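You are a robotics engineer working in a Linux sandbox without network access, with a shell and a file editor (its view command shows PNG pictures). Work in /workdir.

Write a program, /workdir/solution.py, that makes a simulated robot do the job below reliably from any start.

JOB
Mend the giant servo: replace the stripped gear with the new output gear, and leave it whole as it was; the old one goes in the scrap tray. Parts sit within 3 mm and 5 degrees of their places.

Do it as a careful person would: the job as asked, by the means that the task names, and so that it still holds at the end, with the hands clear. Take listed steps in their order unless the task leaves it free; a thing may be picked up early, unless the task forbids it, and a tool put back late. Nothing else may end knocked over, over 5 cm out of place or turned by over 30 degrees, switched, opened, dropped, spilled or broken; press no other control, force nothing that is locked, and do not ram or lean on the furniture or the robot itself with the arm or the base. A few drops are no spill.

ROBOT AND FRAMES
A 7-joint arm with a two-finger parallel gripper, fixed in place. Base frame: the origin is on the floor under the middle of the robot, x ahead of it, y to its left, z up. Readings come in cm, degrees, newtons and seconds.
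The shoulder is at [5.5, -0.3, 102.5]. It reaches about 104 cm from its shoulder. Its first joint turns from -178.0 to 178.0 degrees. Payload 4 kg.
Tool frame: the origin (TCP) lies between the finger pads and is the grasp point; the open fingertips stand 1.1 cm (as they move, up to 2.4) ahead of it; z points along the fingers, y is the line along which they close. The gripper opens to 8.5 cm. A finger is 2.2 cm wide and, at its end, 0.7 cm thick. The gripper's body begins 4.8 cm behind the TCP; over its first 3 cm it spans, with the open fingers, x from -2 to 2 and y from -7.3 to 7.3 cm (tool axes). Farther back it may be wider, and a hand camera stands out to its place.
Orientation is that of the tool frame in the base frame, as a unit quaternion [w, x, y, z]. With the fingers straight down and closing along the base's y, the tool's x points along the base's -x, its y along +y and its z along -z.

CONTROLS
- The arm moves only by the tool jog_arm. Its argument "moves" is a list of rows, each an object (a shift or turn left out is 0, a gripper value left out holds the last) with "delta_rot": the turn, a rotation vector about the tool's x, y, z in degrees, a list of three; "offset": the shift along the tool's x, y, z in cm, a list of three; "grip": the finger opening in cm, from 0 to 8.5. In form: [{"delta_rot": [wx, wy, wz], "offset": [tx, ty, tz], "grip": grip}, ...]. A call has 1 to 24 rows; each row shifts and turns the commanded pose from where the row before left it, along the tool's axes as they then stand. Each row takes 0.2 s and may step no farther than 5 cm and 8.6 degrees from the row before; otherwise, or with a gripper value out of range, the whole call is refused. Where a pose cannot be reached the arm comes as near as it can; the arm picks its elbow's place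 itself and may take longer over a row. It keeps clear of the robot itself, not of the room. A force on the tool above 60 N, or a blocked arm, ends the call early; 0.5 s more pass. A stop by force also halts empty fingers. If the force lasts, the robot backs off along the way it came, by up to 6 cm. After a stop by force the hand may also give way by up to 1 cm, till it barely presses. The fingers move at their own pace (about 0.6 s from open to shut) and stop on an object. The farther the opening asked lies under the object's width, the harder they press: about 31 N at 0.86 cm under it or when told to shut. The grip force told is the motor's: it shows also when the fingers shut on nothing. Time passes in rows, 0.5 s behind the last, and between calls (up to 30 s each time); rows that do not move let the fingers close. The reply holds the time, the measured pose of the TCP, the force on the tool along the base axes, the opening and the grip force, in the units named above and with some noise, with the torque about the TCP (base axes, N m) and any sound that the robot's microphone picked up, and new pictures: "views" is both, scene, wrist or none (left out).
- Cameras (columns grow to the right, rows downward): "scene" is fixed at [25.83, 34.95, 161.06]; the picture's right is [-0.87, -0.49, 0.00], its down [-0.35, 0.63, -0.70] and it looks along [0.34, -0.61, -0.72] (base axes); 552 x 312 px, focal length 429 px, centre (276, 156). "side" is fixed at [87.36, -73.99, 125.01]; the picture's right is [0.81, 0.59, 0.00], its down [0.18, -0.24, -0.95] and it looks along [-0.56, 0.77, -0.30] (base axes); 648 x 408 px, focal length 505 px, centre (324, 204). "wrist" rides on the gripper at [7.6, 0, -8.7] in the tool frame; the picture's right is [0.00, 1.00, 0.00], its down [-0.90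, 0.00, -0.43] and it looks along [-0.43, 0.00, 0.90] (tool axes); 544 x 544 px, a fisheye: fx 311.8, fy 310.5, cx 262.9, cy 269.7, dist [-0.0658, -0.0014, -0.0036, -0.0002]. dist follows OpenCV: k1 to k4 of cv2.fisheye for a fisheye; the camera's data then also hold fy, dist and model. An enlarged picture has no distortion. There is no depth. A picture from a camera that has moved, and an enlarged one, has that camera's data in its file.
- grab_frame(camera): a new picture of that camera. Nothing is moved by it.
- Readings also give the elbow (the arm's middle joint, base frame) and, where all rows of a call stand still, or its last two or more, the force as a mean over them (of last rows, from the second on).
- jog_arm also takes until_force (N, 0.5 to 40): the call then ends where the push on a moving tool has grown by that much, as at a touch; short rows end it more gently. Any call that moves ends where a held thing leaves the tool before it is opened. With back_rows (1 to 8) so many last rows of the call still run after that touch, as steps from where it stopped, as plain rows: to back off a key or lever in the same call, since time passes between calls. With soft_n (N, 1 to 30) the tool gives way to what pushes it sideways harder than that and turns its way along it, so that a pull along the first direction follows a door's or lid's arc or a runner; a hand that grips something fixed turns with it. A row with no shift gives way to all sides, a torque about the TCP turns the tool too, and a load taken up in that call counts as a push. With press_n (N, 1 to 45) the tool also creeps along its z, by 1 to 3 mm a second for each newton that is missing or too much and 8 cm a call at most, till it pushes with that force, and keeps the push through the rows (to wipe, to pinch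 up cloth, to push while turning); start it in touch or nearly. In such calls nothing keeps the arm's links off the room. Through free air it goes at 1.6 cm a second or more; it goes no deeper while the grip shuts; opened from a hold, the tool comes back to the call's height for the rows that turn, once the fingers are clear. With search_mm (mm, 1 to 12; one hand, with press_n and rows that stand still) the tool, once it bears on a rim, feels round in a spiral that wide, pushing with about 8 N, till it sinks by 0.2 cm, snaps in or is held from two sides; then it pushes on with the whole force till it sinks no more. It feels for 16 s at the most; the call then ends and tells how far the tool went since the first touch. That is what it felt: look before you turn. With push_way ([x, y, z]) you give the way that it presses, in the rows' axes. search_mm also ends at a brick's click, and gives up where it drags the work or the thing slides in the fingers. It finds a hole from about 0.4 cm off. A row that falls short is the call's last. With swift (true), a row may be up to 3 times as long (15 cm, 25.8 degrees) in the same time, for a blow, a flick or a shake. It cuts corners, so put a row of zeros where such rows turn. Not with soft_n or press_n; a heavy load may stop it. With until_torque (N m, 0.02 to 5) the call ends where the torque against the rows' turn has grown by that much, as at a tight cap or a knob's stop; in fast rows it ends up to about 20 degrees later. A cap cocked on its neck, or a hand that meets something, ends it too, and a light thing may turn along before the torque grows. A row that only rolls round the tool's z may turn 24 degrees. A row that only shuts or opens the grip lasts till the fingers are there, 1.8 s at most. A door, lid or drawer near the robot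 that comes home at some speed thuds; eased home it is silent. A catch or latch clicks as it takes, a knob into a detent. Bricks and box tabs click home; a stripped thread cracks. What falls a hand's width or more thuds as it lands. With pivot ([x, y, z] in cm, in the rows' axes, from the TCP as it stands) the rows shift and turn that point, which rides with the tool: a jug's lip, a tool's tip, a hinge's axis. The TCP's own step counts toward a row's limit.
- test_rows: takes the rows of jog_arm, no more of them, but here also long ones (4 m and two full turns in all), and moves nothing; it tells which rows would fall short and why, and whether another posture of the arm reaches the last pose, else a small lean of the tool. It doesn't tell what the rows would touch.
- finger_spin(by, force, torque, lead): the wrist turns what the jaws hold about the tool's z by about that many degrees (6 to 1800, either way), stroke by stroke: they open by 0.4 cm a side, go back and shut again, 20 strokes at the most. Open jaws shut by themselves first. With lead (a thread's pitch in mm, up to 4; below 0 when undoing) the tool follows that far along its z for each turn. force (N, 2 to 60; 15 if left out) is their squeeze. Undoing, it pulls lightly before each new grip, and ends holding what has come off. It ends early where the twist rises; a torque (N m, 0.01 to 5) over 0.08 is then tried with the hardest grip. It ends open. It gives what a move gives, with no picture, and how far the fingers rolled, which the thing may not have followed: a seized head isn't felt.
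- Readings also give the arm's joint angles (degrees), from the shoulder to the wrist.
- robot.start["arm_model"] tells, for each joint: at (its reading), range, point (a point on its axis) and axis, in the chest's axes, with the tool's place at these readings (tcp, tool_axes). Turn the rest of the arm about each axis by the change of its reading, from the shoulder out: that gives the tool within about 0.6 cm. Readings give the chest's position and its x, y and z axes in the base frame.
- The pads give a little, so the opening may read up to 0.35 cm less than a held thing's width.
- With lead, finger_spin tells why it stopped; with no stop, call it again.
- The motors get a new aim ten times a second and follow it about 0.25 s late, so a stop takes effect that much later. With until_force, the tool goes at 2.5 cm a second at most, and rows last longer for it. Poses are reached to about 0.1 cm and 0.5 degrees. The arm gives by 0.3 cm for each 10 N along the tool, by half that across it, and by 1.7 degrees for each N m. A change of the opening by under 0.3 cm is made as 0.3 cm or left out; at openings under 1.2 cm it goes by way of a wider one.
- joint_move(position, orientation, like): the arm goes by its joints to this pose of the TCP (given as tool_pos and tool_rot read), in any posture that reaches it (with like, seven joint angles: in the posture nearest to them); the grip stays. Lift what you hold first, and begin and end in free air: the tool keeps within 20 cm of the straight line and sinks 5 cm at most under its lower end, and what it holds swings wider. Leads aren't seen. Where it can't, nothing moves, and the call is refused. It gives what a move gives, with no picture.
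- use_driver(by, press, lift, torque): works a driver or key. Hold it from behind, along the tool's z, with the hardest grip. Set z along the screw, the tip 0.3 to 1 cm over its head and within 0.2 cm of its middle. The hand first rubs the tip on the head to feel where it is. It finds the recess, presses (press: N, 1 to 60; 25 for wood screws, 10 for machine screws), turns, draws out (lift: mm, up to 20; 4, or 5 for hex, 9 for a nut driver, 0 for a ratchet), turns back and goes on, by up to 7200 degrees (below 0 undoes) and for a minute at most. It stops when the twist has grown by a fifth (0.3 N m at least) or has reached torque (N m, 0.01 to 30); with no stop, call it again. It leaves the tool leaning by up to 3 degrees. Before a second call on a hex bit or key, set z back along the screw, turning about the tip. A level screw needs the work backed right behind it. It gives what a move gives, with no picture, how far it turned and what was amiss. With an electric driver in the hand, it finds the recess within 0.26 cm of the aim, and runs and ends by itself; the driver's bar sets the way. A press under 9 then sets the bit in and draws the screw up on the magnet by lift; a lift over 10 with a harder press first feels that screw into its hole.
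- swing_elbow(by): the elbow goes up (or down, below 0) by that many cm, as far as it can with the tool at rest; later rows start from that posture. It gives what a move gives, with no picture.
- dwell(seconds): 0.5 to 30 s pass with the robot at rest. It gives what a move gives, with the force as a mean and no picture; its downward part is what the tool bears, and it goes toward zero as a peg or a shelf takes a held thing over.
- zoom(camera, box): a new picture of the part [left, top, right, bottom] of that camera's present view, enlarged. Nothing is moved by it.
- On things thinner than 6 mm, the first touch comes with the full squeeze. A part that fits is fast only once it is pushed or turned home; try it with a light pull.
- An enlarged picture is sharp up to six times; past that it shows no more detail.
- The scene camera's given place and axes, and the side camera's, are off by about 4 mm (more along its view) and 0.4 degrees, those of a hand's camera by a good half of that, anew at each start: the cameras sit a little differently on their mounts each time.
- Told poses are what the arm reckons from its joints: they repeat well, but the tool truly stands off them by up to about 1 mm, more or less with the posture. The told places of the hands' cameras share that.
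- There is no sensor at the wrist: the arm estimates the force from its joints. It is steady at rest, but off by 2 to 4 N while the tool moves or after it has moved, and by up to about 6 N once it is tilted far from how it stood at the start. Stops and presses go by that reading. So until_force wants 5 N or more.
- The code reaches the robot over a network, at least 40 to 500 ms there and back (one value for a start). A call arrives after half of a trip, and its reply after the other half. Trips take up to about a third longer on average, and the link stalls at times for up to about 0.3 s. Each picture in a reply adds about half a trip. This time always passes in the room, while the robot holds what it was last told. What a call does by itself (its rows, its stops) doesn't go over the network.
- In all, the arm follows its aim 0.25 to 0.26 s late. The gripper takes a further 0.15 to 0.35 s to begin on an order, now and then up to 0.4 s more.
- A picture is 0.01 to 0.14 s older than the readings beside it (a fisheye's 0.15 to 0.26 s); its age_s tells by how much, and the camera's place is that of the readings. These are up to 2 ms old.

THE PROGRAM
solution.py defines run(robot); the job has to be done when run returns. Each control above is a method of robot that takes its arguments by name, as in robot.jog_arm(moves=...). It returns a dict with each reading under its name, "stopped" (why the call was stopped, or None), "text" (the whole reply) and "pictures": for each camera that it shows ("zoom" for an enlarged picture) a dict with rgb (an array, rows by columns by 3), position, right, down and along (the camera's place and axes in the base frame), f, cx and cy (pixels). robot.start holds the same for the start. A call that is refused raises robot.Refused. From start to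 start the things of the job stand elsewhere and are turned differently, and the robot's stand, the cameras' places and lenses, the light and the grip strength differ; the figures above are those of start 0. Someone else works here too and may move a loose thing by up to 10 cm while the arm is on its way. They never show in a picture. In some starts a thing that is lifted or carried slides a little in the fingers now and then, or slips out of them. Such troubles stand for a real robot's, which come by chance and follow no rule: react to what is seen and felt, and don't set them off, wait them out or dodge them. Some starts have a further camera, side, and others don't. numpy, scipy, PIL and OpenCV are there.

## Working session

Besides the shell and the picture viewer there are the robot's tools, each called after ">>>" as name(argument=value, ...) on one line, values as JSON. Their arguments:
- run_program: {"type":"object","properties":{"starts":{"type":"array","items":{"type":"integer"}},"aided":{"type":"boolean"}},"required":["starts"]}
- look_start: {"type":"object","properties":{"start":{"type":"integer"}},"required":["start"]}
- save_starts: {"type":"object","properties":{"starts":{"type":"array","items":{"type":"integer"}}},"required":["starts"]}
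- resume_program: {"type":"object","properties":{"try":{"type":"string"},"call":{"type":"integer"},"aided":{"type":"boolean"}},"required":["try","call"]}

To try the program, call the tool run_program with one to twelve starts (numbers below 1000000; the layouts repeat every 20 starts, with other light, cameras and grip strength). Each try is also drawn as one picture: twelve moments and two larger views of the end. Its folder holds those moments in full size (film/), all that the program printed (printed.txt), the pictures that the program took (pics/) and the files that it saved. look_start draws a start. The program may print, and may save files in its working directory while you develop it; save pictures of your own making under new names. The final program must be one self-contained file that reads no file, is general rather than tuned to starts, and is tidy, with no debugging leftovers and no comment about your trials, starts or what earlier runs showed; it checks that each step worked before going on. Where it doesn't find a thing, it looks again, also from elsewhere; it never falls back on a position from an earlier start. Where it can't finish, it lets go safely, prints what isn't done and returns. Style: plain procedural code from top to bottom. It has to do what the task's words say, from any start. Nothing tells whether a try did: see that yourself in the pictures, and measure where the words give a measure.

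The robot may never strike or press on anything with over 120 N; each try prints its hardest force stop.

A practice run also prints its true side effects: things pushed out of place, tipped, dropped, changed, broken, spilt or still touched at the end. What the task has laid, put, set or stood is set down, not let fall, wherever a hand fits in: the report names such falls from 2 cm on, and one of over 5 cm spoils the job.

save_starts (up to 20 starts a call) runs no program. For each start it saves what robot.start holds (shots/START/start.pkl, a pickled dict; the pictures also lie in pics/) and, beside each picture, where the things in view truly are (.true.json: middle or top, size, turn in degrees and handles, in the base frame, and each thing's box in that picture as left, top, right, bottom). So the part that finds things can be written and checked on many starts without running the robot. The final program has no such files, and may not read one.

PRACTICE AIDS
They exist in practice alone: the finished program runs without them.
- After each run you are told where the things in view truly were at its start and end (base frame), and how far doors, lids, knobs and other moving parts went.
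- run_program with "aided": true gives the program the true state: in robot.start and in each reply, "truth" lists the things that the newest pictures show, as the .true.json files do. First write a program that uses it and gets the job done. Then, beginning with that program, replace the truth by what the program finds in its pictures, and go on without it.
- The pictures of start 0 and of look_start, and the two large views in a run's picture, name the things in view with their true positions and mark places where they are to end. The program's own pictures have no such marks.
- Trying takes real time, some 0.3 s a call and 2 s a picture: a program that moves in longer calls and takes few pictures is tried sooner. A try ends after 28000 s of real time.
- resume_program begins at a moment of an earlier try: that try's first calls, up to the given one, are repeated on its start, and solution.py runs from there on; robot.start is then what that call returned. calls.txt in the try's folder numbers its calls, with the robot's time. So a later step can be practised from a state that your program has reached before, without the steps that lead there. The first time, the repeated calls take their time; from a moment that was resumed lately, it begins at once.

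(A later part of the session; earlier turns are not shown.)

View /workdir/dev/s.png

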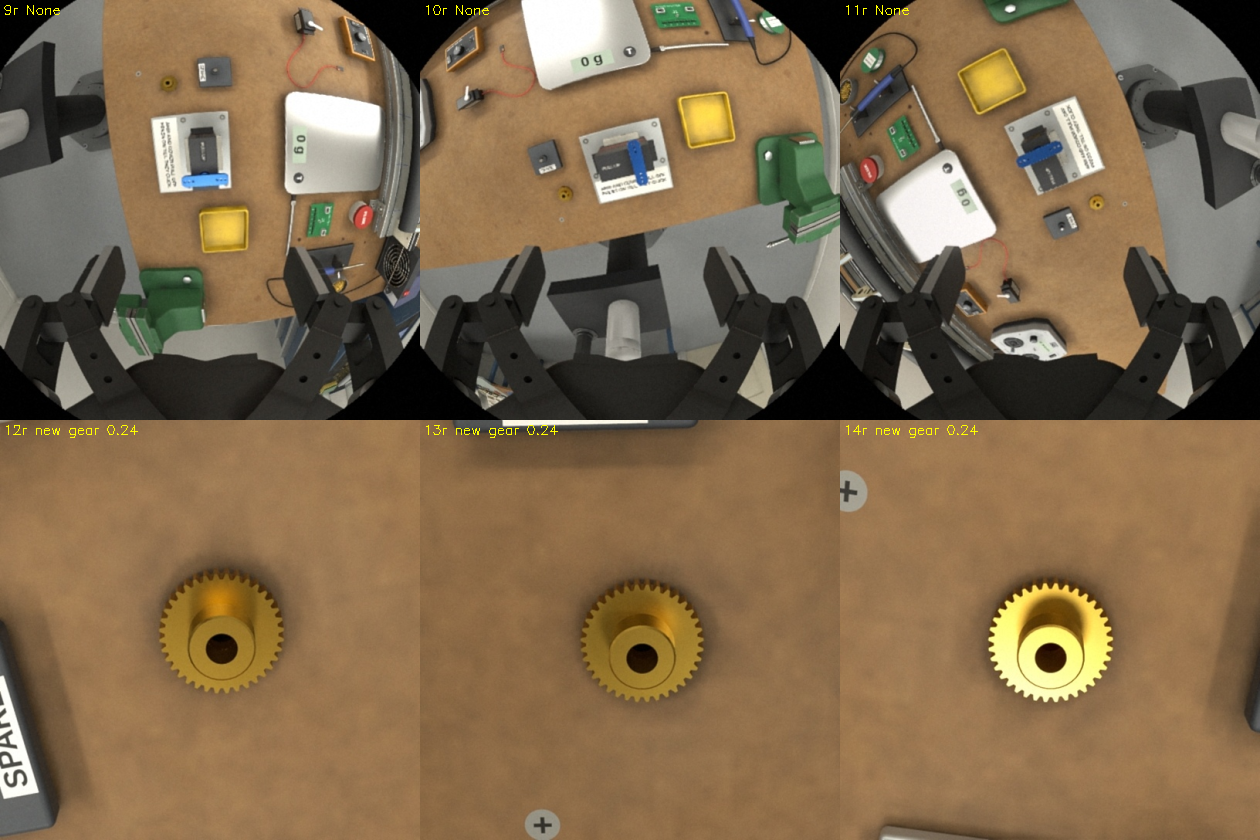

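```bash
cd /workdir && wc -l src/*.py && cat src/00_head.py src/10_geometry.py src/20_shapes.py
```

```text
   11 src/00_head.py
  135 src/10_geometry.py
  130 src/20_shapes.py
  136 src/30_fit.py
  182 src/40_search.py
  130 src/50_motion.py
  211 src/60_looking.py
  189 src/70_planning.py
  159 src/80_handling.py
  134 src/90_job.py
 1417 total
"""Mend the giant servo: take off its arm and cover, scrap the stripped gear, fit the new one and close it again.

Lengths are in cm and angles in degrees. A pose is a 4 x 4 matrix, in the base frame unless said otherwise.
"""
from itertools import product

import cv2
import numpy as np
from numpy.linalg import inv, norm
from scipy.optimize import least_squares
from scipy.spatial.transform import Rotation
# ---------------------------------------------------------------- geometry

UP = np.array([0.0, 0.0, 1.0])


def pose(p=(0, 0, 0), R=np.eye(3)):
    X = np.eye(4)
    X[:3, :3], X[:3, 3] = R, p
    return X


def turn(axis, degrees):
    """Rotation about "x", "y", "z" or a unit vector."""
    if isinstance(axis, str):
        axis = np.eye(3)["xyz".index(axis)]
    return cv2.Rodrigues(np.radians(degrees) * np.asarray(axis, float))[0]


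def twist(v):
    """Pose from a shift in cm and a rotation vector in degrees."""
    return pose(v[:3], cv2.Rodrigues(np.radians(v[3:6]))[0])


def rotvec(R):
    return Rotation.from_matrix(R).as_rotvec(degrees=True)


def apply(X, P):
    return np.asarray(P, float) @ X[:3, :3].T + X[:3, 3]


def unit(v):
    return v / (norm(v, axis=-1, keepdims=True) + 1e-12)


def wrap(degrees):
    return (degrees + 180) % 360 - 180


def heading(v):
    return np.degrees(np.arctan2(v[1], v[0]))


def between(a, b):
    return np.degrees(np.arccos(np.clip(unit(a) @ unit(b), -1, 1)))


def tilt_of(X):
    return between(X[:3, 2], UP)


def apart(X, Y):
    """The distance and the angle between two poses."""
    return norm(X[:3, 3] - Y[:3, 3]), norm(rotvec(X[:3, :3].T @ Y[:3, :3]))


def raised(X, height):
    return pose(height * UP) @ X


def backed(T, distance):
    return T @ pose([0, 0, -distance])


def levelled(X):
    return pose(X[:3, 3], turn("z", heading(X[:3, 0])))


def ramp(x, low, high):
    return np.clip((x - low) / (high - low), 0, 1)


def box(x, y, z):
    """A solid is a row per face (outward normal, offset) and a list of corners."""
    faces = [[-1, 0, 0, -x[0]], [1, 0, 0, x[1]], [0, -1, 0, -y[0]], [0, 1, 0, y[1]], [0, 0, -1, -z[0]], [0, 0, 1, z[1]]]
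    return np.array(faces, float), np.array([[a, b, c] for a in x for b in y for c in z], float)


def cylinder(x, y, radius, z):
    a = np.arange(16) * np.pi / 8
    faces = [[c, s, 0, c * x + s * y + radius * 0.985] for c, s in zip(np.cos(a), np.sin(a))]
    corners = [[x + radius * c, y + radius * s, h] for c, s in zip(np.cos(a), np.sin(a)) for h in z]
    return np.array(faces + [[0, 0, -1, -z[0]], [0, 0, 1, z[1]]]), np.array(corners)


def placed(solids, X):
    out = []
    for faces, corners in solids:
        normals = faces[:, :3] @ X[:3, :3].T
        out.append((np.c_[normals, faces[:, 3] + normals @ X[:3, 3]], apply(X, corners)))
    return out


def in_sight(P, eye, solids):
    """Which of the points no solid hides from the eye."""
    seen = np.ones(len(P), bool)
    for faces, _ in solids:
        rate = (eye - P) @ faces[:, :3].T
        room = faces[:, 3] - 0.03 - P @ faces[:, :3].T
        t = room / np.where(np.abs(rate) < 1e-9, 1e-9, rate)
        enter = np.where(rate <= -1e-9, t, 0).max(1)
        leave = np.where(rate > -1e-9, t, 1).min(1)
        seen &= enter >= leave
    return seen


def clearance(P, solids):
    """About how far the nearest of the points stays outside the solids."""
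    return min((P @ faces[:, :3].T - faces[:, 3]).max(1).min() for faces, _ in solids)


def line(a, b, step):
    """Edge samples: a row per point (place, direction)."""
    a, b = np.array(a, float), np.array(b, float)
    n = max(1, int(round(norm(b - a) / step)))
    return np.c_[a + np.outer((np.arange(n) + 0.5) / n, b - a), np.tile(unit(b - a), (n, 1))]


def outline(corners, z, step):
    return np.vstack([line([*a, z], [*b, z], step) for a, b in zip(corners, np.roll(corners, -1, 0))])


def oblong(x, y, z, step):
    return outline([[x[0], y[0]], [x[1], y[0]], [x[1], y[1]], [x[0], y[1]]], z, step)


def ring(x, y, radius, z, n):
    a = np.arange(n) * 2 * np.pi / n
    return np.c_[x + radius * np.cos(a), y + radius * np.sin(a), np.full(n, z), -np.sin(a), np.cos(a), np.zeros(n)]


def patch(x, y, z, n=(5, 3, 1)):
    """A grid of points in a block."""
    axes = [np.linspace(np.min(r), np.max(r), k) if np.ndim(r) else [r] for r, k in zip((x, y, z), n)]
    return np.stack(np.meshgrid(*axes), -1).reshape(-1, 3).astype(float)
# ---------------------------------------------------------------- the things of the job
# The servo's frame lies on the bench under the middle of the cover, x toward the output shaft.
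# A loose part's frame lies in the middle of its underside, x along its length.

SHAFT, SHAFT_TOP, COVER_TOP, BAR_TOP, TRAY_FLOOR = 1.6, 8.95, 8.05, 9.4, 0.4

BASE = dict(
    edges=np.vstack([oblong((-6.165, 6.165), (-7.57, 3.965), 0.53, 0.45), oblong((-5.8, 5.8), (-7.31, -3.7), 0.6, 0.4),
                     *[ring(x, y, 0.425, 0.8, 14) for x in (-5.3, 5.3) for y in (-2.7, 3.1)],
                     oblong((-2.58, 2.58), (-2.69, 2.69), 2.12, 0.35), oblong((-4.31, 4.31), (-1.5, 1.5), 4.47, 0.35),
                     oblong((-3.38, 3.38), (-1.7, 1.7), 4.9, 0.35), ring(SHAFT, 0, 0.22, SHAFT_TOP, 12)]),
    solids=[box((-6.2, 6.2), (-7.6, 4), (-3, 0.55)), box((-3.4, 3.4), (-1.7, 1.7), (0.5, 4.9)),
            box((-2.58, 2.58), (-2.69, 2.69), (0.5, 2.12)), box((-4.31, 4.31), (-1.5, 1.5), (4, 4.47)),
            box((-3.1, 1.1), (-1.2, 1.2), (4.9, 6.3)), box((-2.4, 0.3), (-0.5, 0.5), (4.9, 7.4)),
            cylinder(SHAFT, 0, 0.3, (4.9, SHAFT_TOP))])

COVER = dict(
    edges=np.vstack([*[oblong((-3.39, 3.39), (-1.695, 1.695), z, step) for z, step in ((3.05, 0.2), (0, 0.3))],
                     *[line((x, y, 0), (x, y, 3.05), 0.3) for x in (-3.39, 3.39) for y in (-1.695, 1.695)]]),
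    solids=[box((-3.39, 3.39), (-1.695, 1.695), (0, 3.05))])
LETTER_STEMS = (-2.757, -2.41, -2.19, -2.035, -1.715, -1.25, -1.033, -0.873)
COVER_IN_DETAIL = dict(COVER, edges=np.vstack(
    [COVER["edges"], ring(SHAFT, 0, 0.395, 3.05, 30), oblong((-3.2, 3.2), (-1.5, 1.5), 0, 0.3),
     *[line((x + side, -0.08, 3.05), (x + side, 0.17, 3.05), 0.08) for x in LETTER_STEMS for side in (-0.043, 0.043)]]))

BAR = [(2.8, 0.4), (2.4, 0.7), (-2.4, 0.7), (-2.8, 0.4), (-2.8, -0.4), (-2.4, -0.7), (2.4, -0.7), (2.8, -0.4)]
ARM = dict(
    edges=np.vstack([outline(BAR, 1.3, 0.14), outline(BAR, 0.9, 0.3), ring(0, 0, 0.8, 0, 20),
                     *[line((x, -0.35, 1.3), (x, 0.35, 1.3), 0.07) for x in (-2.8, 2.8)],
                     *[ring(x, 0, 0.128, z, 10) for x in (-2.4, -1.9, -1.4, 1.4, 1.9, 2.4) for z in (0.9, 1.3)]]),
    solids=[box((-2.4, 2.4), (-0.7, 0.7), (0.9, 1.3)), box((-2.8, 2.8), (-0.4, 0.4), (0.9, 1.3)),
            cylinder(0, 0, 0.8, (0, 0.9))])

HUB = np.vstack([ring(0, 0, 0.66, 1.4, 48), ring(0, 0, 0.328, 1.4, 36), ring(0, 0, 0.7, 0.5, 16), ring(0, 0, 0.328, 0, 36)])
GEAR = dict(edges=np.vstack([HUB, ring(0, 0, 1.27, 0.5, 48), ring(0, 0, 1.27, 0, 48)]),
            solids=[cylinder(0, 0, 1.27, (0, 0.5)), cylinder(0, 0, 0.68, (0.5, 1.4))])
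TEETH = [turn("z", 10 * k + a)[:2, 0] * r for k in range(36)
         for r, a in ((1.206, -3.45), (1.325, -1.4), (1.325, 1.4), (1.206, 3.45))]
GEAR_IN_DETAIL = dict(GEAR, edges=np.vstack([HUB, outline(TEETH, 0.5, 1), outline(TEETH, 0, 1)]))

TRAY = dict(
    edges=np.vstack([oblong((-r, r), (-r, r), 1.95, 0.4) for r in (3.65, 3.95)]),
    solids=[box((-3.95, 3.95), (-3.95, 3.95), (0, TRAY_FLOOR)),
            *[box(*sides, (0, 1.95)) for wall in ((-3.95, -3.65), (3.65, 3.95))
              for sides in ((wall, (-3.95, 3.95)), ((-3.95, 3.95), wall))]])

# Points on the blue bar, the dark cover, the pale plate and the wood round it.
SERVO_MARKS = [patch((SHAFT - 0.3, SHAFT + 0.3), (-2.3, 2.3), BAR_TOP, (2, 7, 1)),
               patch((-2.9, 0), (-1.2, 1.2), COVER_TOP, (4, 2, 1)),
               oblong((-5.6, 5.6), (-7.0, 3.4), 0.6, 1.4)[:, :3],
               oblong((-7.0, 7.0), (-8.4, 4.8), 0.0, 1.6)[:, :3]]


def joined(pieces):
    """One shape out of (shape, pose) pairs."""
    return dict(edges=np.vstack([np.c_[apply(X, shape["edges"][:, :3]), shape["edges"][:, 3:] @ X[:3, :3].T]
                                 for shape, X in pieces]),
                solids=[solid for shape, X in pieces for solid in placed(shape["solids"], X)])


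def fingertips(gap):
    """How far the fingertips stand ahead of the TCP."""
    return np.sqrt(5.7 ** 2 - (gap / 2 - 0.5) ** 2) - 3.278


def hand_solids(gap):
    """Pads, fingers, links and body of the gripper in the tool's frame."""
    tip, g = fingertips(gap), gap / 2
    solids = [box((-3, 3), (-4, 4), (-16, -7))]
    for side in (-1, 1):
        for x, y, z in [(1.12, (g, g + 0.75), (tip - 3.8, tip)), (0.8, (g + 0.7, g + 1.5), (tip - 3.8, tip - 0.2)),
                        (1.4, (g + 0.2, g + 2.8), (-4.8, tip - 3.9)), (1.4, (g + 2, 5.2 + g / 2), (-4.8, -3.2)),
                        (2, (min(g, 2), 7.3), (-9, -4.8))]:
            solids.append(box((-x, x), sorted((side * y[0], side * y[1])), z))
    return solids


CAMERA_AND_WRIST = [box((3, 10.5), (-2, 2), (-14, -7.8)), cylinder(0, 0, 4.7, (-30, -10))]


def corners_of(solids):
    return np.vstack([corners for _, corners in solids])


def middle_of(shape):
    corners = corners_of(shape["solids"])
    return (corners.min(0) + corners.max(0)) / 2


def turns(yaws, pitches=(0,), rolls=(0,)):
    return [turn("z", yaw) @ turn("y", pitch) @ turn("x", roll) for yaw, pitch, roll in product(yaws, pitches, rolls)]


# shape, detail: the rough and the detailed shape; turns: the ways it may lie; alike: other poses that look the same
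# in the rough; period: the turn after which it looks the same in detail; tips, width: where the fingertips take it
# and how wide it is there; sides: other places to take it (height, spin, width); mouth: the height in it that first
# meets the servo when it is put on; sure: the share of its edges that leaves no doubt that it is seen.
ANY_GEAR = dict(
    shape=GEAR, detail=GEAR_IN_DETAIL, radius=1.4, period=10, tips=(0, 0.73), width=1.35, mouth=0,
    sides=[(0.25, spin, 2.55) for spin in range(0, 360, 5)],
    turns=turns([0], (0, 180)) + turns(range(0, 360, 15), range(15, 180, 15)),
    alike=[flip @ pose(R=turn("z", spin)) for flip in (pose(), pose([0, 0, 0.5], turn("x", 180))) for spin in (0, 2.5, 5, 7.5)])
THINGS = {
    "new gear": dict(ANY_GEAR, tint="brass", sure=0.72),
    "old gear": dict(ANY_GEAR, tint="dull", sure=0.6),
    "arm": dict(
        shape=ARM, detail=ARM, radius=2.9, period=180, tips=(-1.6, 0.38), width=1.4, mouth=0, tint="blue", sure=0.7,
        sides=[(z, spin, width) for z, width in ((1.1, 5.6), (0.3, 1.6)) for spin in (90, 270)],
        turns=turns(range(0, 180, 10), range(-72, 73, 12), (0, 50, 100, 180, -100, -50)),
        alike=[pose()]),
    "cover": dict(
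        shape=COVER, detail=COVER_IN_DETAIL, radius=3.9, period=360, tips=(0, 1.0), width=3.4, mouth=2.1, tint="dark", sure=0.76,
        sides=[(1.5, spin, 6.8 if spin % 180 else 3.4) for spin in range(0, 360, 90)],
        turns=turns(range(0, 180, 10), range(-75, 91, 15), (0, 22, 45, -22)),
        alike=[pose([0, 0, 1.525], turn("z", yaw) @ turn("x", roll)) @ pose([0, 0, -1.525])
               for yaw in (0, 180) for roll in (0, 90, 180, 270)]),
    "tray": dict(
        shape=TRAY, radius=5.5, period=90, tint="brass", sure=0.55, turns=turns(range(0, 90, 5)))}


def solids_of(name, X):
    return placed(THINGS[name]["shape"]["solids"], X)


def underside(name, X):
    return corners_of(solids_of(name, X))[:, 2].min()


def centre_of(name, X):
    return apply(X, middle_of(THINGS[name]["shape"]))
```

```bash
cd /workdir && cat src/30_fit.py src/40_search.py
```

```text
# ---------------------------------------------------------------- pictures and edge fitting

def told_camera(pic):
    return pose(pic["position"], np.c_[pic["right"], pic["down"], pic["along"]])


def project(pic, Q):
    """Pixels of points given in the camera's frame."""
    x, y, z = Q[..., 0], Q[..., 1], Q[..., 2]
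    if pic.get("model") == "fisheye":
        r = np.hypot(x, y) + 1e-9
        a = np.arctan2(r, z)
        s = a * np.polyval([*pic["dist"][::-1], 1], a * a) / r
    else:
        s = 1 / np.maximum(z, 0.01)
    return np.stack([pic["cx"] + pic["f"] * s * x, pic["cy"] + pic.get("fy", pic["f"]) * s * y], -1) - 0.5


def in_frame(pic, uv, margin=2):
    h, w = pic["rgb"].shape[:2]
    inside = (uv[..., 0] > margin) & (uv[..., 0] < w - 1 - margin) & (uv[..., 1] > margin) & (uv[..., 1] < h - 1 - margin)
    if pic.get("model") == "fisheye":
        inside &= np.hypot(uv[..., 0] - pic["cx"], uv[..., 1] - pic["cy"]) < 0.93 * pic["f"]
    return inside


def sample(image, uv):
    uv = uv.astype(np.float32)
    return cv2.remap(image, uv[..., 0], uv[..., 1], cv2.INTER_LINEAR, borderMode=cv2.BORDER_CONSTANT)


def slopes(pic, blur=1.0):
    """Brightness slopes of the three colours along the columns and the rows."""
    if ("slopes", blur) not in pic:
        level = cv2.GaussianBlur(np.log(pic["rgb"].astype(np.float32) + 25), (0, 0), blur)
        pic["slopes", blur] = [cv2.Sobel(level, cv2.CV_32F, *d) * blur / 8 for d in ((1, 0), (0, 1))]
    return pic["slopes", blur]


def edges_in_view(pic, shape, M):
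    """Pixels and normals of the shape's edge samples, M being its pose in the camera's frame."""
    E = shape["edges"]
    Q = apply(M, E[:, :3])
    uv = project(pic, Q)
    along = project(pic, Q + 0.01 * E[:, 3:] @ M[:3, :3].T) - uv
    scale = pic["f"] / norm(Q, axis=1)
    seen = in_frame(pic, uv) & (norm(along, axis=1) > 0.002 * scale)
    seen &= in_sight(E[:, :3], inv(M)[:3, 3], shape["solids"]) & in_sight(Q, np.zeros(3), pic["blockers"])
    return seen, uv[seen], unit(along[seen]) @ [[0, 1], [-1, 0]], np.median(scale)


def match_edges(pic, shape, M, reach):
    """For each visible edge sample: the nearest clear edge in the picture, within reach (cm)."""
    seen, uv, normal, scale = edges_in_view(pic, shape, M)
    if not seen.any():
        return seen, uv, normal, np.zeros(0), np.zeros(0), scale
    width = max(2.0, reach * scale)
    steps = np.linspace(-width, width, 2 * int(min(width * 1.5, 25)) + 1)
    gx, gy = (sample(g, uv[:, None] + steps[:, None] * normal[:, None]) for g in slopes(pic))
    nx, ny = normal[:, 0, None, None], normal[:, 1, None, None]
    across = norm(gx * nx + gy * ny, axis=2)
    clear = np.maximum(across - norm(gx * ny - gy * nx, axis=2) - 0.008, 0)
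    strength = (clear / (clear + 0.04))[:, 1:-1]
    left, mid, right = across[:, :-2], across[:, 1:-1], across[:, 2:]
    merit = strength * ((mid >= left) & (mid > right)) * np.exp(-(steps[1:-1] / width) ** 2 * 1.5)
    i, k = np.arange(len(uv)), merit.argmax(1)
    shift = 0.5 * (right - left)[i, k] / np.maximum((2 * mid - left - right)[i, k], 1e-6)
    offset = steps[1:-1][k] + np.clip(shift, -0.5, 0.5) * (steps[1] - steps[0])
    return seen, uv + offset[:, None] * normal, normal, offset, strength[i, k] * (merit[i, k] > 0), scale


def fit_edges(pics, shape, place, spread, reaches):
    """Fit the numbers x so that the shape, at place(x) in each camera's frame, lies on the pictures' edges.

    spread tells how far each number may stray from 0. Returns x, the share of the edges found, and the fit's merit."""
    x, spread = np.zeros(len(spread)), np.array(spread, float)
    for reach in reaches:
        found = [match_edges(pic, shape, M, reach) for pic, M in zip(pics, place(x))]

        def misses(x):
            return np.concatenate([((project(pic, apply(M, shape["edges"][f[0], :3])) - f[1]) * f[2]).sum(1)
                                   for pic, M, f in zip(pics, place(x), found)])
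        strength = np.concatenate([f[4] for f in found])
        if len(strength) < 12:
            return x, 0.0, -np.inf
        slack = np.concatenate([np.full(len(f[4]), max(0.6, 0.25 * reach * f[5])) for f in found])
        miss = misses(x)
        J = np.stack([(misses(x + 0.01 * e) - miss) / 0.01 for e in np.eye(len(x))], 1)
        step = np.zeros(len(x))
        for _ in range(4):
            w = strength / (slack ** 2 + (miss + J @ step) ** 2) / 4
            step = -np.linalg.solve(J.T @ (J * w[:, None]) + np.diag(spread ** -2), J.T @ (w * miss) + x / spread ** 2)
        x = x + step
    found = [match_edges(pic, shape, M, 0.03) for pic, M in zip(pics, place(x))]
    hits = np.concatenate([ramp(f[4], 0.05, 0.35) * (np.abs(f[3]) < max(1.0, 0.015 * f[5])) for f in found])
    count = max(len(hits), 0.15 * len(pics) * len(shape["edges"]))
    return x, hits.sum() / count, hits.sum() - 0.3 * count


def likeliest(pics, shape, guesses, reach, count):
    """The few guessed poses at which most of the shape's edges have an edge of the pictures close by."""
    thin = dict(shape, edges=shape["edges"][::1 + len(shape["edges"]) // 150])

    def share(pic, X):
        _, _, _, offset, strength, scale = match_edges(pic, thin, inv(pic["camera"]) @ X, reach)
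        hits = strength * np.exp(-(offset / max(1.5, 0.6 * reach * scale)) ** 2)
        return hits.sum() / max(len(hits), 0.15 * len(thin["edges"]))

    return sorted(guesses, key=lambda X: -sum(share(pic, X) for pic in pics))[:count]


def settle(pics, shape, guesses, spread, reach):
    """Fit each guess to the pictures' edges. Returns the different outcomes (pose, share found), the best first.

    Each picture after the first may shift a little, for the errors of the arm's readings."""
    fits, outcomes = [], []
    for X in guesses:
        views = [inv(pic["camera"]) @ X for pic in pics]

        def place(x):
            own = twist(x)
            return [pose([*shift, 0]) @ M @ own for shift, M in zip(np.r_[0, 0, x[6:]].reshape(-1, 2), views)]

        x, share, merit = fit_edges(pics, shape, place, spread + [0.06, 0.06] * (len(pics) - 1), np.geomspace(reach, 0.04, 6))
        fits.append((merit, X @ twist(x), share))
    for _, X, share in sorted(fits, key=lambda fit: -fit[0]):
        if all(norm(X[:3, 3] - Y[:3, 3]) > 0.25 or between(X[:3, 2], Y[:3, 2]) > 8 or between(X[:3, 0], Y[:3, 0]) > 15
               for Y, _ in outcomes):
            outcomes.append((X, share))
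    return outcomes


def around(X, **steps):
    """Poses near X: each keyword (x, y, z, rx, ry, rz) lists shifts or turns in X's own frame."""
    axes = [steps.get(name, [0]) for name in ("x", "y", "z", "rx", "ry", "rz")]
    return [X @ twist(np.array(v, float)) for v in product(*axes)]
# ---------------------------------------------------------------- searching pictures

def pixels(pic, P):
    """Pixels of points of the room, and which of them the picture shows."""
    Q = apply(inv(pic["camera"]), P.reshape(-1, 3))
    uv = project(pic, Q)
    shown = in_frame(pic, uv) & (Q[:, 2] > 0)
    return uv.reshape(*P.shape[:-1], 2), shown.reshape(P.shape[:-1])


def level_grid(centre, half, step):
    """A square grid of points at the height of its centre; rows run along y."""
    span = np.arange(-half, half + step / 2, step)
    return np.stack([*np.meshgrid(span, span), np.zeros((len(span),) * 2)], -1) + centre


def log_colours(pic):
    return np.log(cv2.GaussianBlur(pic["rgb"], (0, 0), 0.8).astype(np.float32) + 8)


def search_servo(pic, bench):
    """Likeliest pose of the closed servo, by its blue bar, dark cover and pale plate on the wood, and a score."""
    level = log_colours(pic)
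    grid = level_grid([30, 0, bench + BAR_TOP], 85, 0.4)
    uv, shown = pixels(pic, grid)
    blue = sample(level[..., 2] - level[..., 0], uv)
    standout = (cv2.GaussianBlur(blue, (0, 0), 1) - cv2.GaussianBlur(blue, (0, 0), 7)) * shown
    bars = grid.reshape(-1, 3)[np.argsort(-standout, axis=None)[:900]]
    best = 0.0, None
    for yaw in range(0, 360, 6):
        R = turn("z", yaw)
        origins = bars - R @ [SHAFT, 0, BAR_TOP]
        bar, cover, plate, wood = (sample(level, pixels(pic, origins[:, None] + marks @ R.T)[0]) for marks in SERVO_MARKS)
        white = np.median(plate, axis=1, keepdims=True)
        bar, cover, plate, wood = (c - white for c in (bar, cover, plate, wood))
        score = (ramp(bar[..., 2] - bar[..., 0], 0.2, 0.7).mean(1)
                 * (ramp(-cover[..., 1], 0.2, 0.6) * ramp(-np.ptp(cover, axis=2), -0.5, -0.25)).mean(1)
                 * (ramp(plate[..., 1], -0.9, -0.4) * ramp(-np.ptp(plate, axis=2), -0.35, -0.15)).mean(1) ** 2
                 * ramp(wood[..., 0] - wood[..., 2], 0.15, 0.4).mean(1) ** 2)
        if score.max() > best[0]:
            best = score.max(), pose(origins[score.argmax()], R)
    return best[1], best[0]


def wood_colour(pic, servo):
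    uv, shown = pixels(pic, apply(servo, oblong((-7.5, 7.5), (-9, 5.3), 0, 0.5)[None, :, :3]))
    return np.median(sample(log_colours(pic), uv)[shown], axis=0)


def top_view(pic, grid, tint):
    """How well each point of a level grid matches a colour (told against the bench's wood), and whether it is seen."""
    uv, shown = pixels(pic, grid)
    red, green, blue = np.moveaxis(sample(log_colours(pic), uv) - pic["wood"], 2, 0)
    warm, gold = red - green, green - blue
    olive = 0.75 * gold - warm
    match = dict(
        wood=ramp(-abs(olive), -0.11, -0.06) * ramp(-abs(gold), -0.2, -0.12) * ramp(green, -0.9, -0.6),
        brass=np.maximum(ramp(gold, 0.15, 0.4), ramp(green, 0.5, 0.7) * ramp(gold, -0.2, -0.1)) * ramp(warm, -0.45, -0.3),
        dull=ramp(olive, 0.025, 0.07) * ramp(-abs(gold), -0.35, -0.2) * ramp(warm, -0.35, -0.2) * ramp(-green, -0.15, 0.1),
        blue=ramp(-warm - gold, 0.9, 1.3),
        dark=np.maximum(ramp(-warm - gold, 0.2, 0.4) * ramp(-green, -0.5, -0.2), 0.55 * ramp(-green, 0.4, 0.7))
        * ramp(warm + gold, -1.2, -0.9))[tint]
    shown[shown] = in_sight(apply(inv(pic["camera"]), grid[shown]), np.zeros(3), pic["blockers"])
    return (match * shown).astype(np.float32), shown


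def shadow(solids, eye, grid):
    """The cells of a level grid that the solids hide from the eye."""
    origin, step = grid[0, 0], grid[0, 1, 0] - grid[0, 0, 0]
    mask = np.zeros(grid.shape[:2], np.float32)
    for _, corners in solids:
        cast = eye + (corners - eye) * ((origin[2] - eye[2]) / np.minimum(corners[:, 2:] - eye[2], -0.5))
        cv2.fillConvexPoly(mask, cv2.convexHull((16 * (cast - origin)[:, :2] / step).astype(np.int32)), 1, shift=4)
    return mask


def likely_places(pics, name, grid, odds):
    """Points of a grid, the likeliest first, at which the pictures show a patch of a thing's colour and size."""
    match, shown = np.sum([top_view(pic, grid, THINGS[name]["tint"]) for pic in pics], axis=0)
    match /= np.maximum(shown, 1.5)
    size = np.sqrt(np.prod(np.ptp(corners_of(THINGS[name]["shape"]["solids"]), axis=0)[:2])) / (grid[0, 1, 0] - grid[0, 0, 0])
    spot = cv2.GaussianBlur(match, (0, 0), 0.3 * size) - cv2.GaussianBlur(match, (0, 0), 0.9 * size)
    peaks = (spot == cv2.dilate(spot, np.ones((int(size), int(size))))) & (spot * odds > 0.015)
    return grid[peaks][np.argsort(-(spot * odds)[peaks])]


def spins(name, X):
    """X and, for a gear, the same with its teeth in between."""
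    return [X @ A for A in THINGS[name]["alike"] if A[2, 2] > 0.9 and A[0, 0] > 0.9]


def refine(pics, name, guesses, spread, reach):
    """Poses of a thing, from guesses by way of its rough and its detailed shape, each with the share of its edges found."""
    thing = THINGS[name]
    tips = np.linspace(-35, 35, 5) / thing["radius"]
    rough = settle(pics, thing["shape"], guesses, spread, reach)
    guesses = [Y for X, share in rough[:3] if share >= 0.6 * rough[0][1]
               for Y in likeliest(pics, thing["shape"], around(X, rx=tips, ry=tips), 0.15, 3)]
    rough = settle(pics, thing["shape"], guesses, spread, 0.15)
    guesses = [X @ A for X, share in rough[:2] if share >= 0.6 * rough[0][1] for A in thing["alike"]]
    return [settle(pics, thing["detail"], around(X, rx=[-2, 2], ry=[-2, 2]) + [X], spread, 0.08)[0]
            for X, _ in settle(pics, thing["detail"], guesses, spread, 0.12)[:3]]


def filled(pics, name, X):
    """How much of a thing's outline shows its colour."""
    thing, total = THINGS[name], np.zeros(3)
    window = level_grid(centre_of(name, X), 2 * thing["radius"], thing["radius"] / 16)
    for pic in pics:
        match, shown = top_view(pic, window, thing["tint"])
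        mask = shadow(solids_of(name, X), pic["camera"][:3, 3], window)
        total += (match * mask).sum(), (shown * mask).sum(), mask.sum()
    return total[0] / max(total[1], 0.4 * total[2], 1)


def silhouettes(pics, name, centre, ways, rises, leeway):
    """For each way to be turned: the pose near a centre whose outline best covers the thing's colour. The best comes first."""
    thing, step = THINGS[name], THINGS[name]["radius"] / 16
    margin, middle = int(leeway / step), middle_of(thing["shape"])
    window, evidence, found = level_grid(centre, 24 * step, step), [], []
    for rise in rises:
        views = [top_view(pic, level_grid(centre + rise * UP, (24 + margin) * step, step), thing["tint"]) for pic in pics]
        evidence.append(np.dstack([match - np.float32(0.5) * shown for match, shown in views]))
    for R in ways:
        X = pose(centre - R @ middle, R)
        solids = solids_of(name, X)
        masks = np.dstack([shadow(solids, pic["camera"][:3, 3], window) for pic in pics])
        peaks = [cv2.minMaxLoc(cv2.matchTemplate(level, masks, cv2.TM_CCORR))[1::2] for level in evidence]
        (score, (i, j)), rise = max(zip(peaks, rises))
        found.append((score, pose([step * (i - margin), step * (j - margin), rise]) @ X))
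    return [X for _, X in sorted(found, key=lambda f: -f[0])]


def credit(pics, name, fits):
    """Of fits (pose, share), the best, its share lessened if the thing's colour is lacking."""
    return max([(X, share - 0.5 * ramp(-filled(pics, name, X), -0.6, -0.3)) for X, share in fits], key=lambda fit: fit[1])


def recognise_tray(pics, centre):
    """Pose of the tray near a centre, and how sure that is. Its edges are rounded, so it goes by its colour alone."""
    X = silhouettes(pics, "tray", centre, THINGS["tray"]["turns"], [0], 3.5)[0]
    return X, filled(pics, "tray", X) ** 2


def recognise(pics, name, centre):
    """Pose of a part that lies any way up near a centre, from pictures of several sides; and how sure that is."""
    thing, guesses = THINGS[name], []
    X = silhouettes(pics, name, centre, thing["turns"][::len(thing["turns"]) // 40 + 1], np.arange(-2.5, 2.6, 0.5), 2.5)[0]
    for X in silhouettes(pics, name, centre_of(name, X), thing["turns"], [-0.5, 0, 0.5], thing["radius"] / 3):
        if all(between(X[:3, 2], Y[:3, 2]) > 25 or ("gear" not in name and abs(X[:3, 0] @ Y[:3, 0]) < 0.93) for Y in guesses):
            guesses.append(X)
        if len(guesses) == 8:
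            break
    nudges = [-6, 0, 6]
    guesses = [silhouettes(pics, name, centre_of(name, X), [Y[:3, :3] for Y in around(X, rx=nudges, ry=nudges, rz=nudges)],
                           [-0.25, 0, 0.25], thing["radius"] / 4)[0] for X in guesses]
    return credit(pics, name, refine(pics, name, guesses, [0.4, 0.4, 0.4, 6, 6, 6], 0.1 + thing["radius"] / 16))


def track(pic, name, X):
    """Pose of a part that should be at X or close by, and how sure that is."""
    thing, spread = THINGS[name], [0.3, 0.3, 0.3, 3, 3, 3]
    fits = settle([pic], thing["detail"], spins(name, X), spread, 0.2)[:1]
    if fits[0][1] < thing["sure"]:
        shifts = np.arange(-0.6, 0.7, 0.2)
        guesses = [pose([x, y, 0]) @ Y for x, y in product(shifts, shifts) for Y in around(X, rz=[-5, 0, 5])]
        guesses = [Z for Y in likeliest([pic], thing["shape"], guesses, 0.15, 3) for Z in spins(name, Y)]
        fits += [(Y, share - 0.03) for Y, share in settle([pic], thing["detail"], guesses, spread, 0.15)[:1]]
    return credit([pic], name, fits)


def in_fingers(pic, name, X, tool):
    """Pose of a held thing that may have slid or swung between the pads since it was at X, and the share found."""
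    thing, spread = THINGS[name], [0.3, 0.3, 0.3, 4, 4, 4]
    near = settle([pic], thing["detail"], spins(name, X), spread, 0.15)[0]
    if near[1] > 0.72:
        return near
    pads = tool @ pose([0, 0, 2])
    slides = around(pads, x=np.arange(-1.25, 1.3, 0.25), z=np.arange(-0.75, 1.3, 0.25), ry=range(-24, 25, 6))
    guesses = likeliest([pic], thing["shape"], [S @ inv(pads) @ X for S in slides], 0.15, 12)
    far = max(refine([pic], name, guesses, spread, 0.2), key=lambda fit: fit[1])
    return far if far[1] > near[1] + 0.03 else near
```

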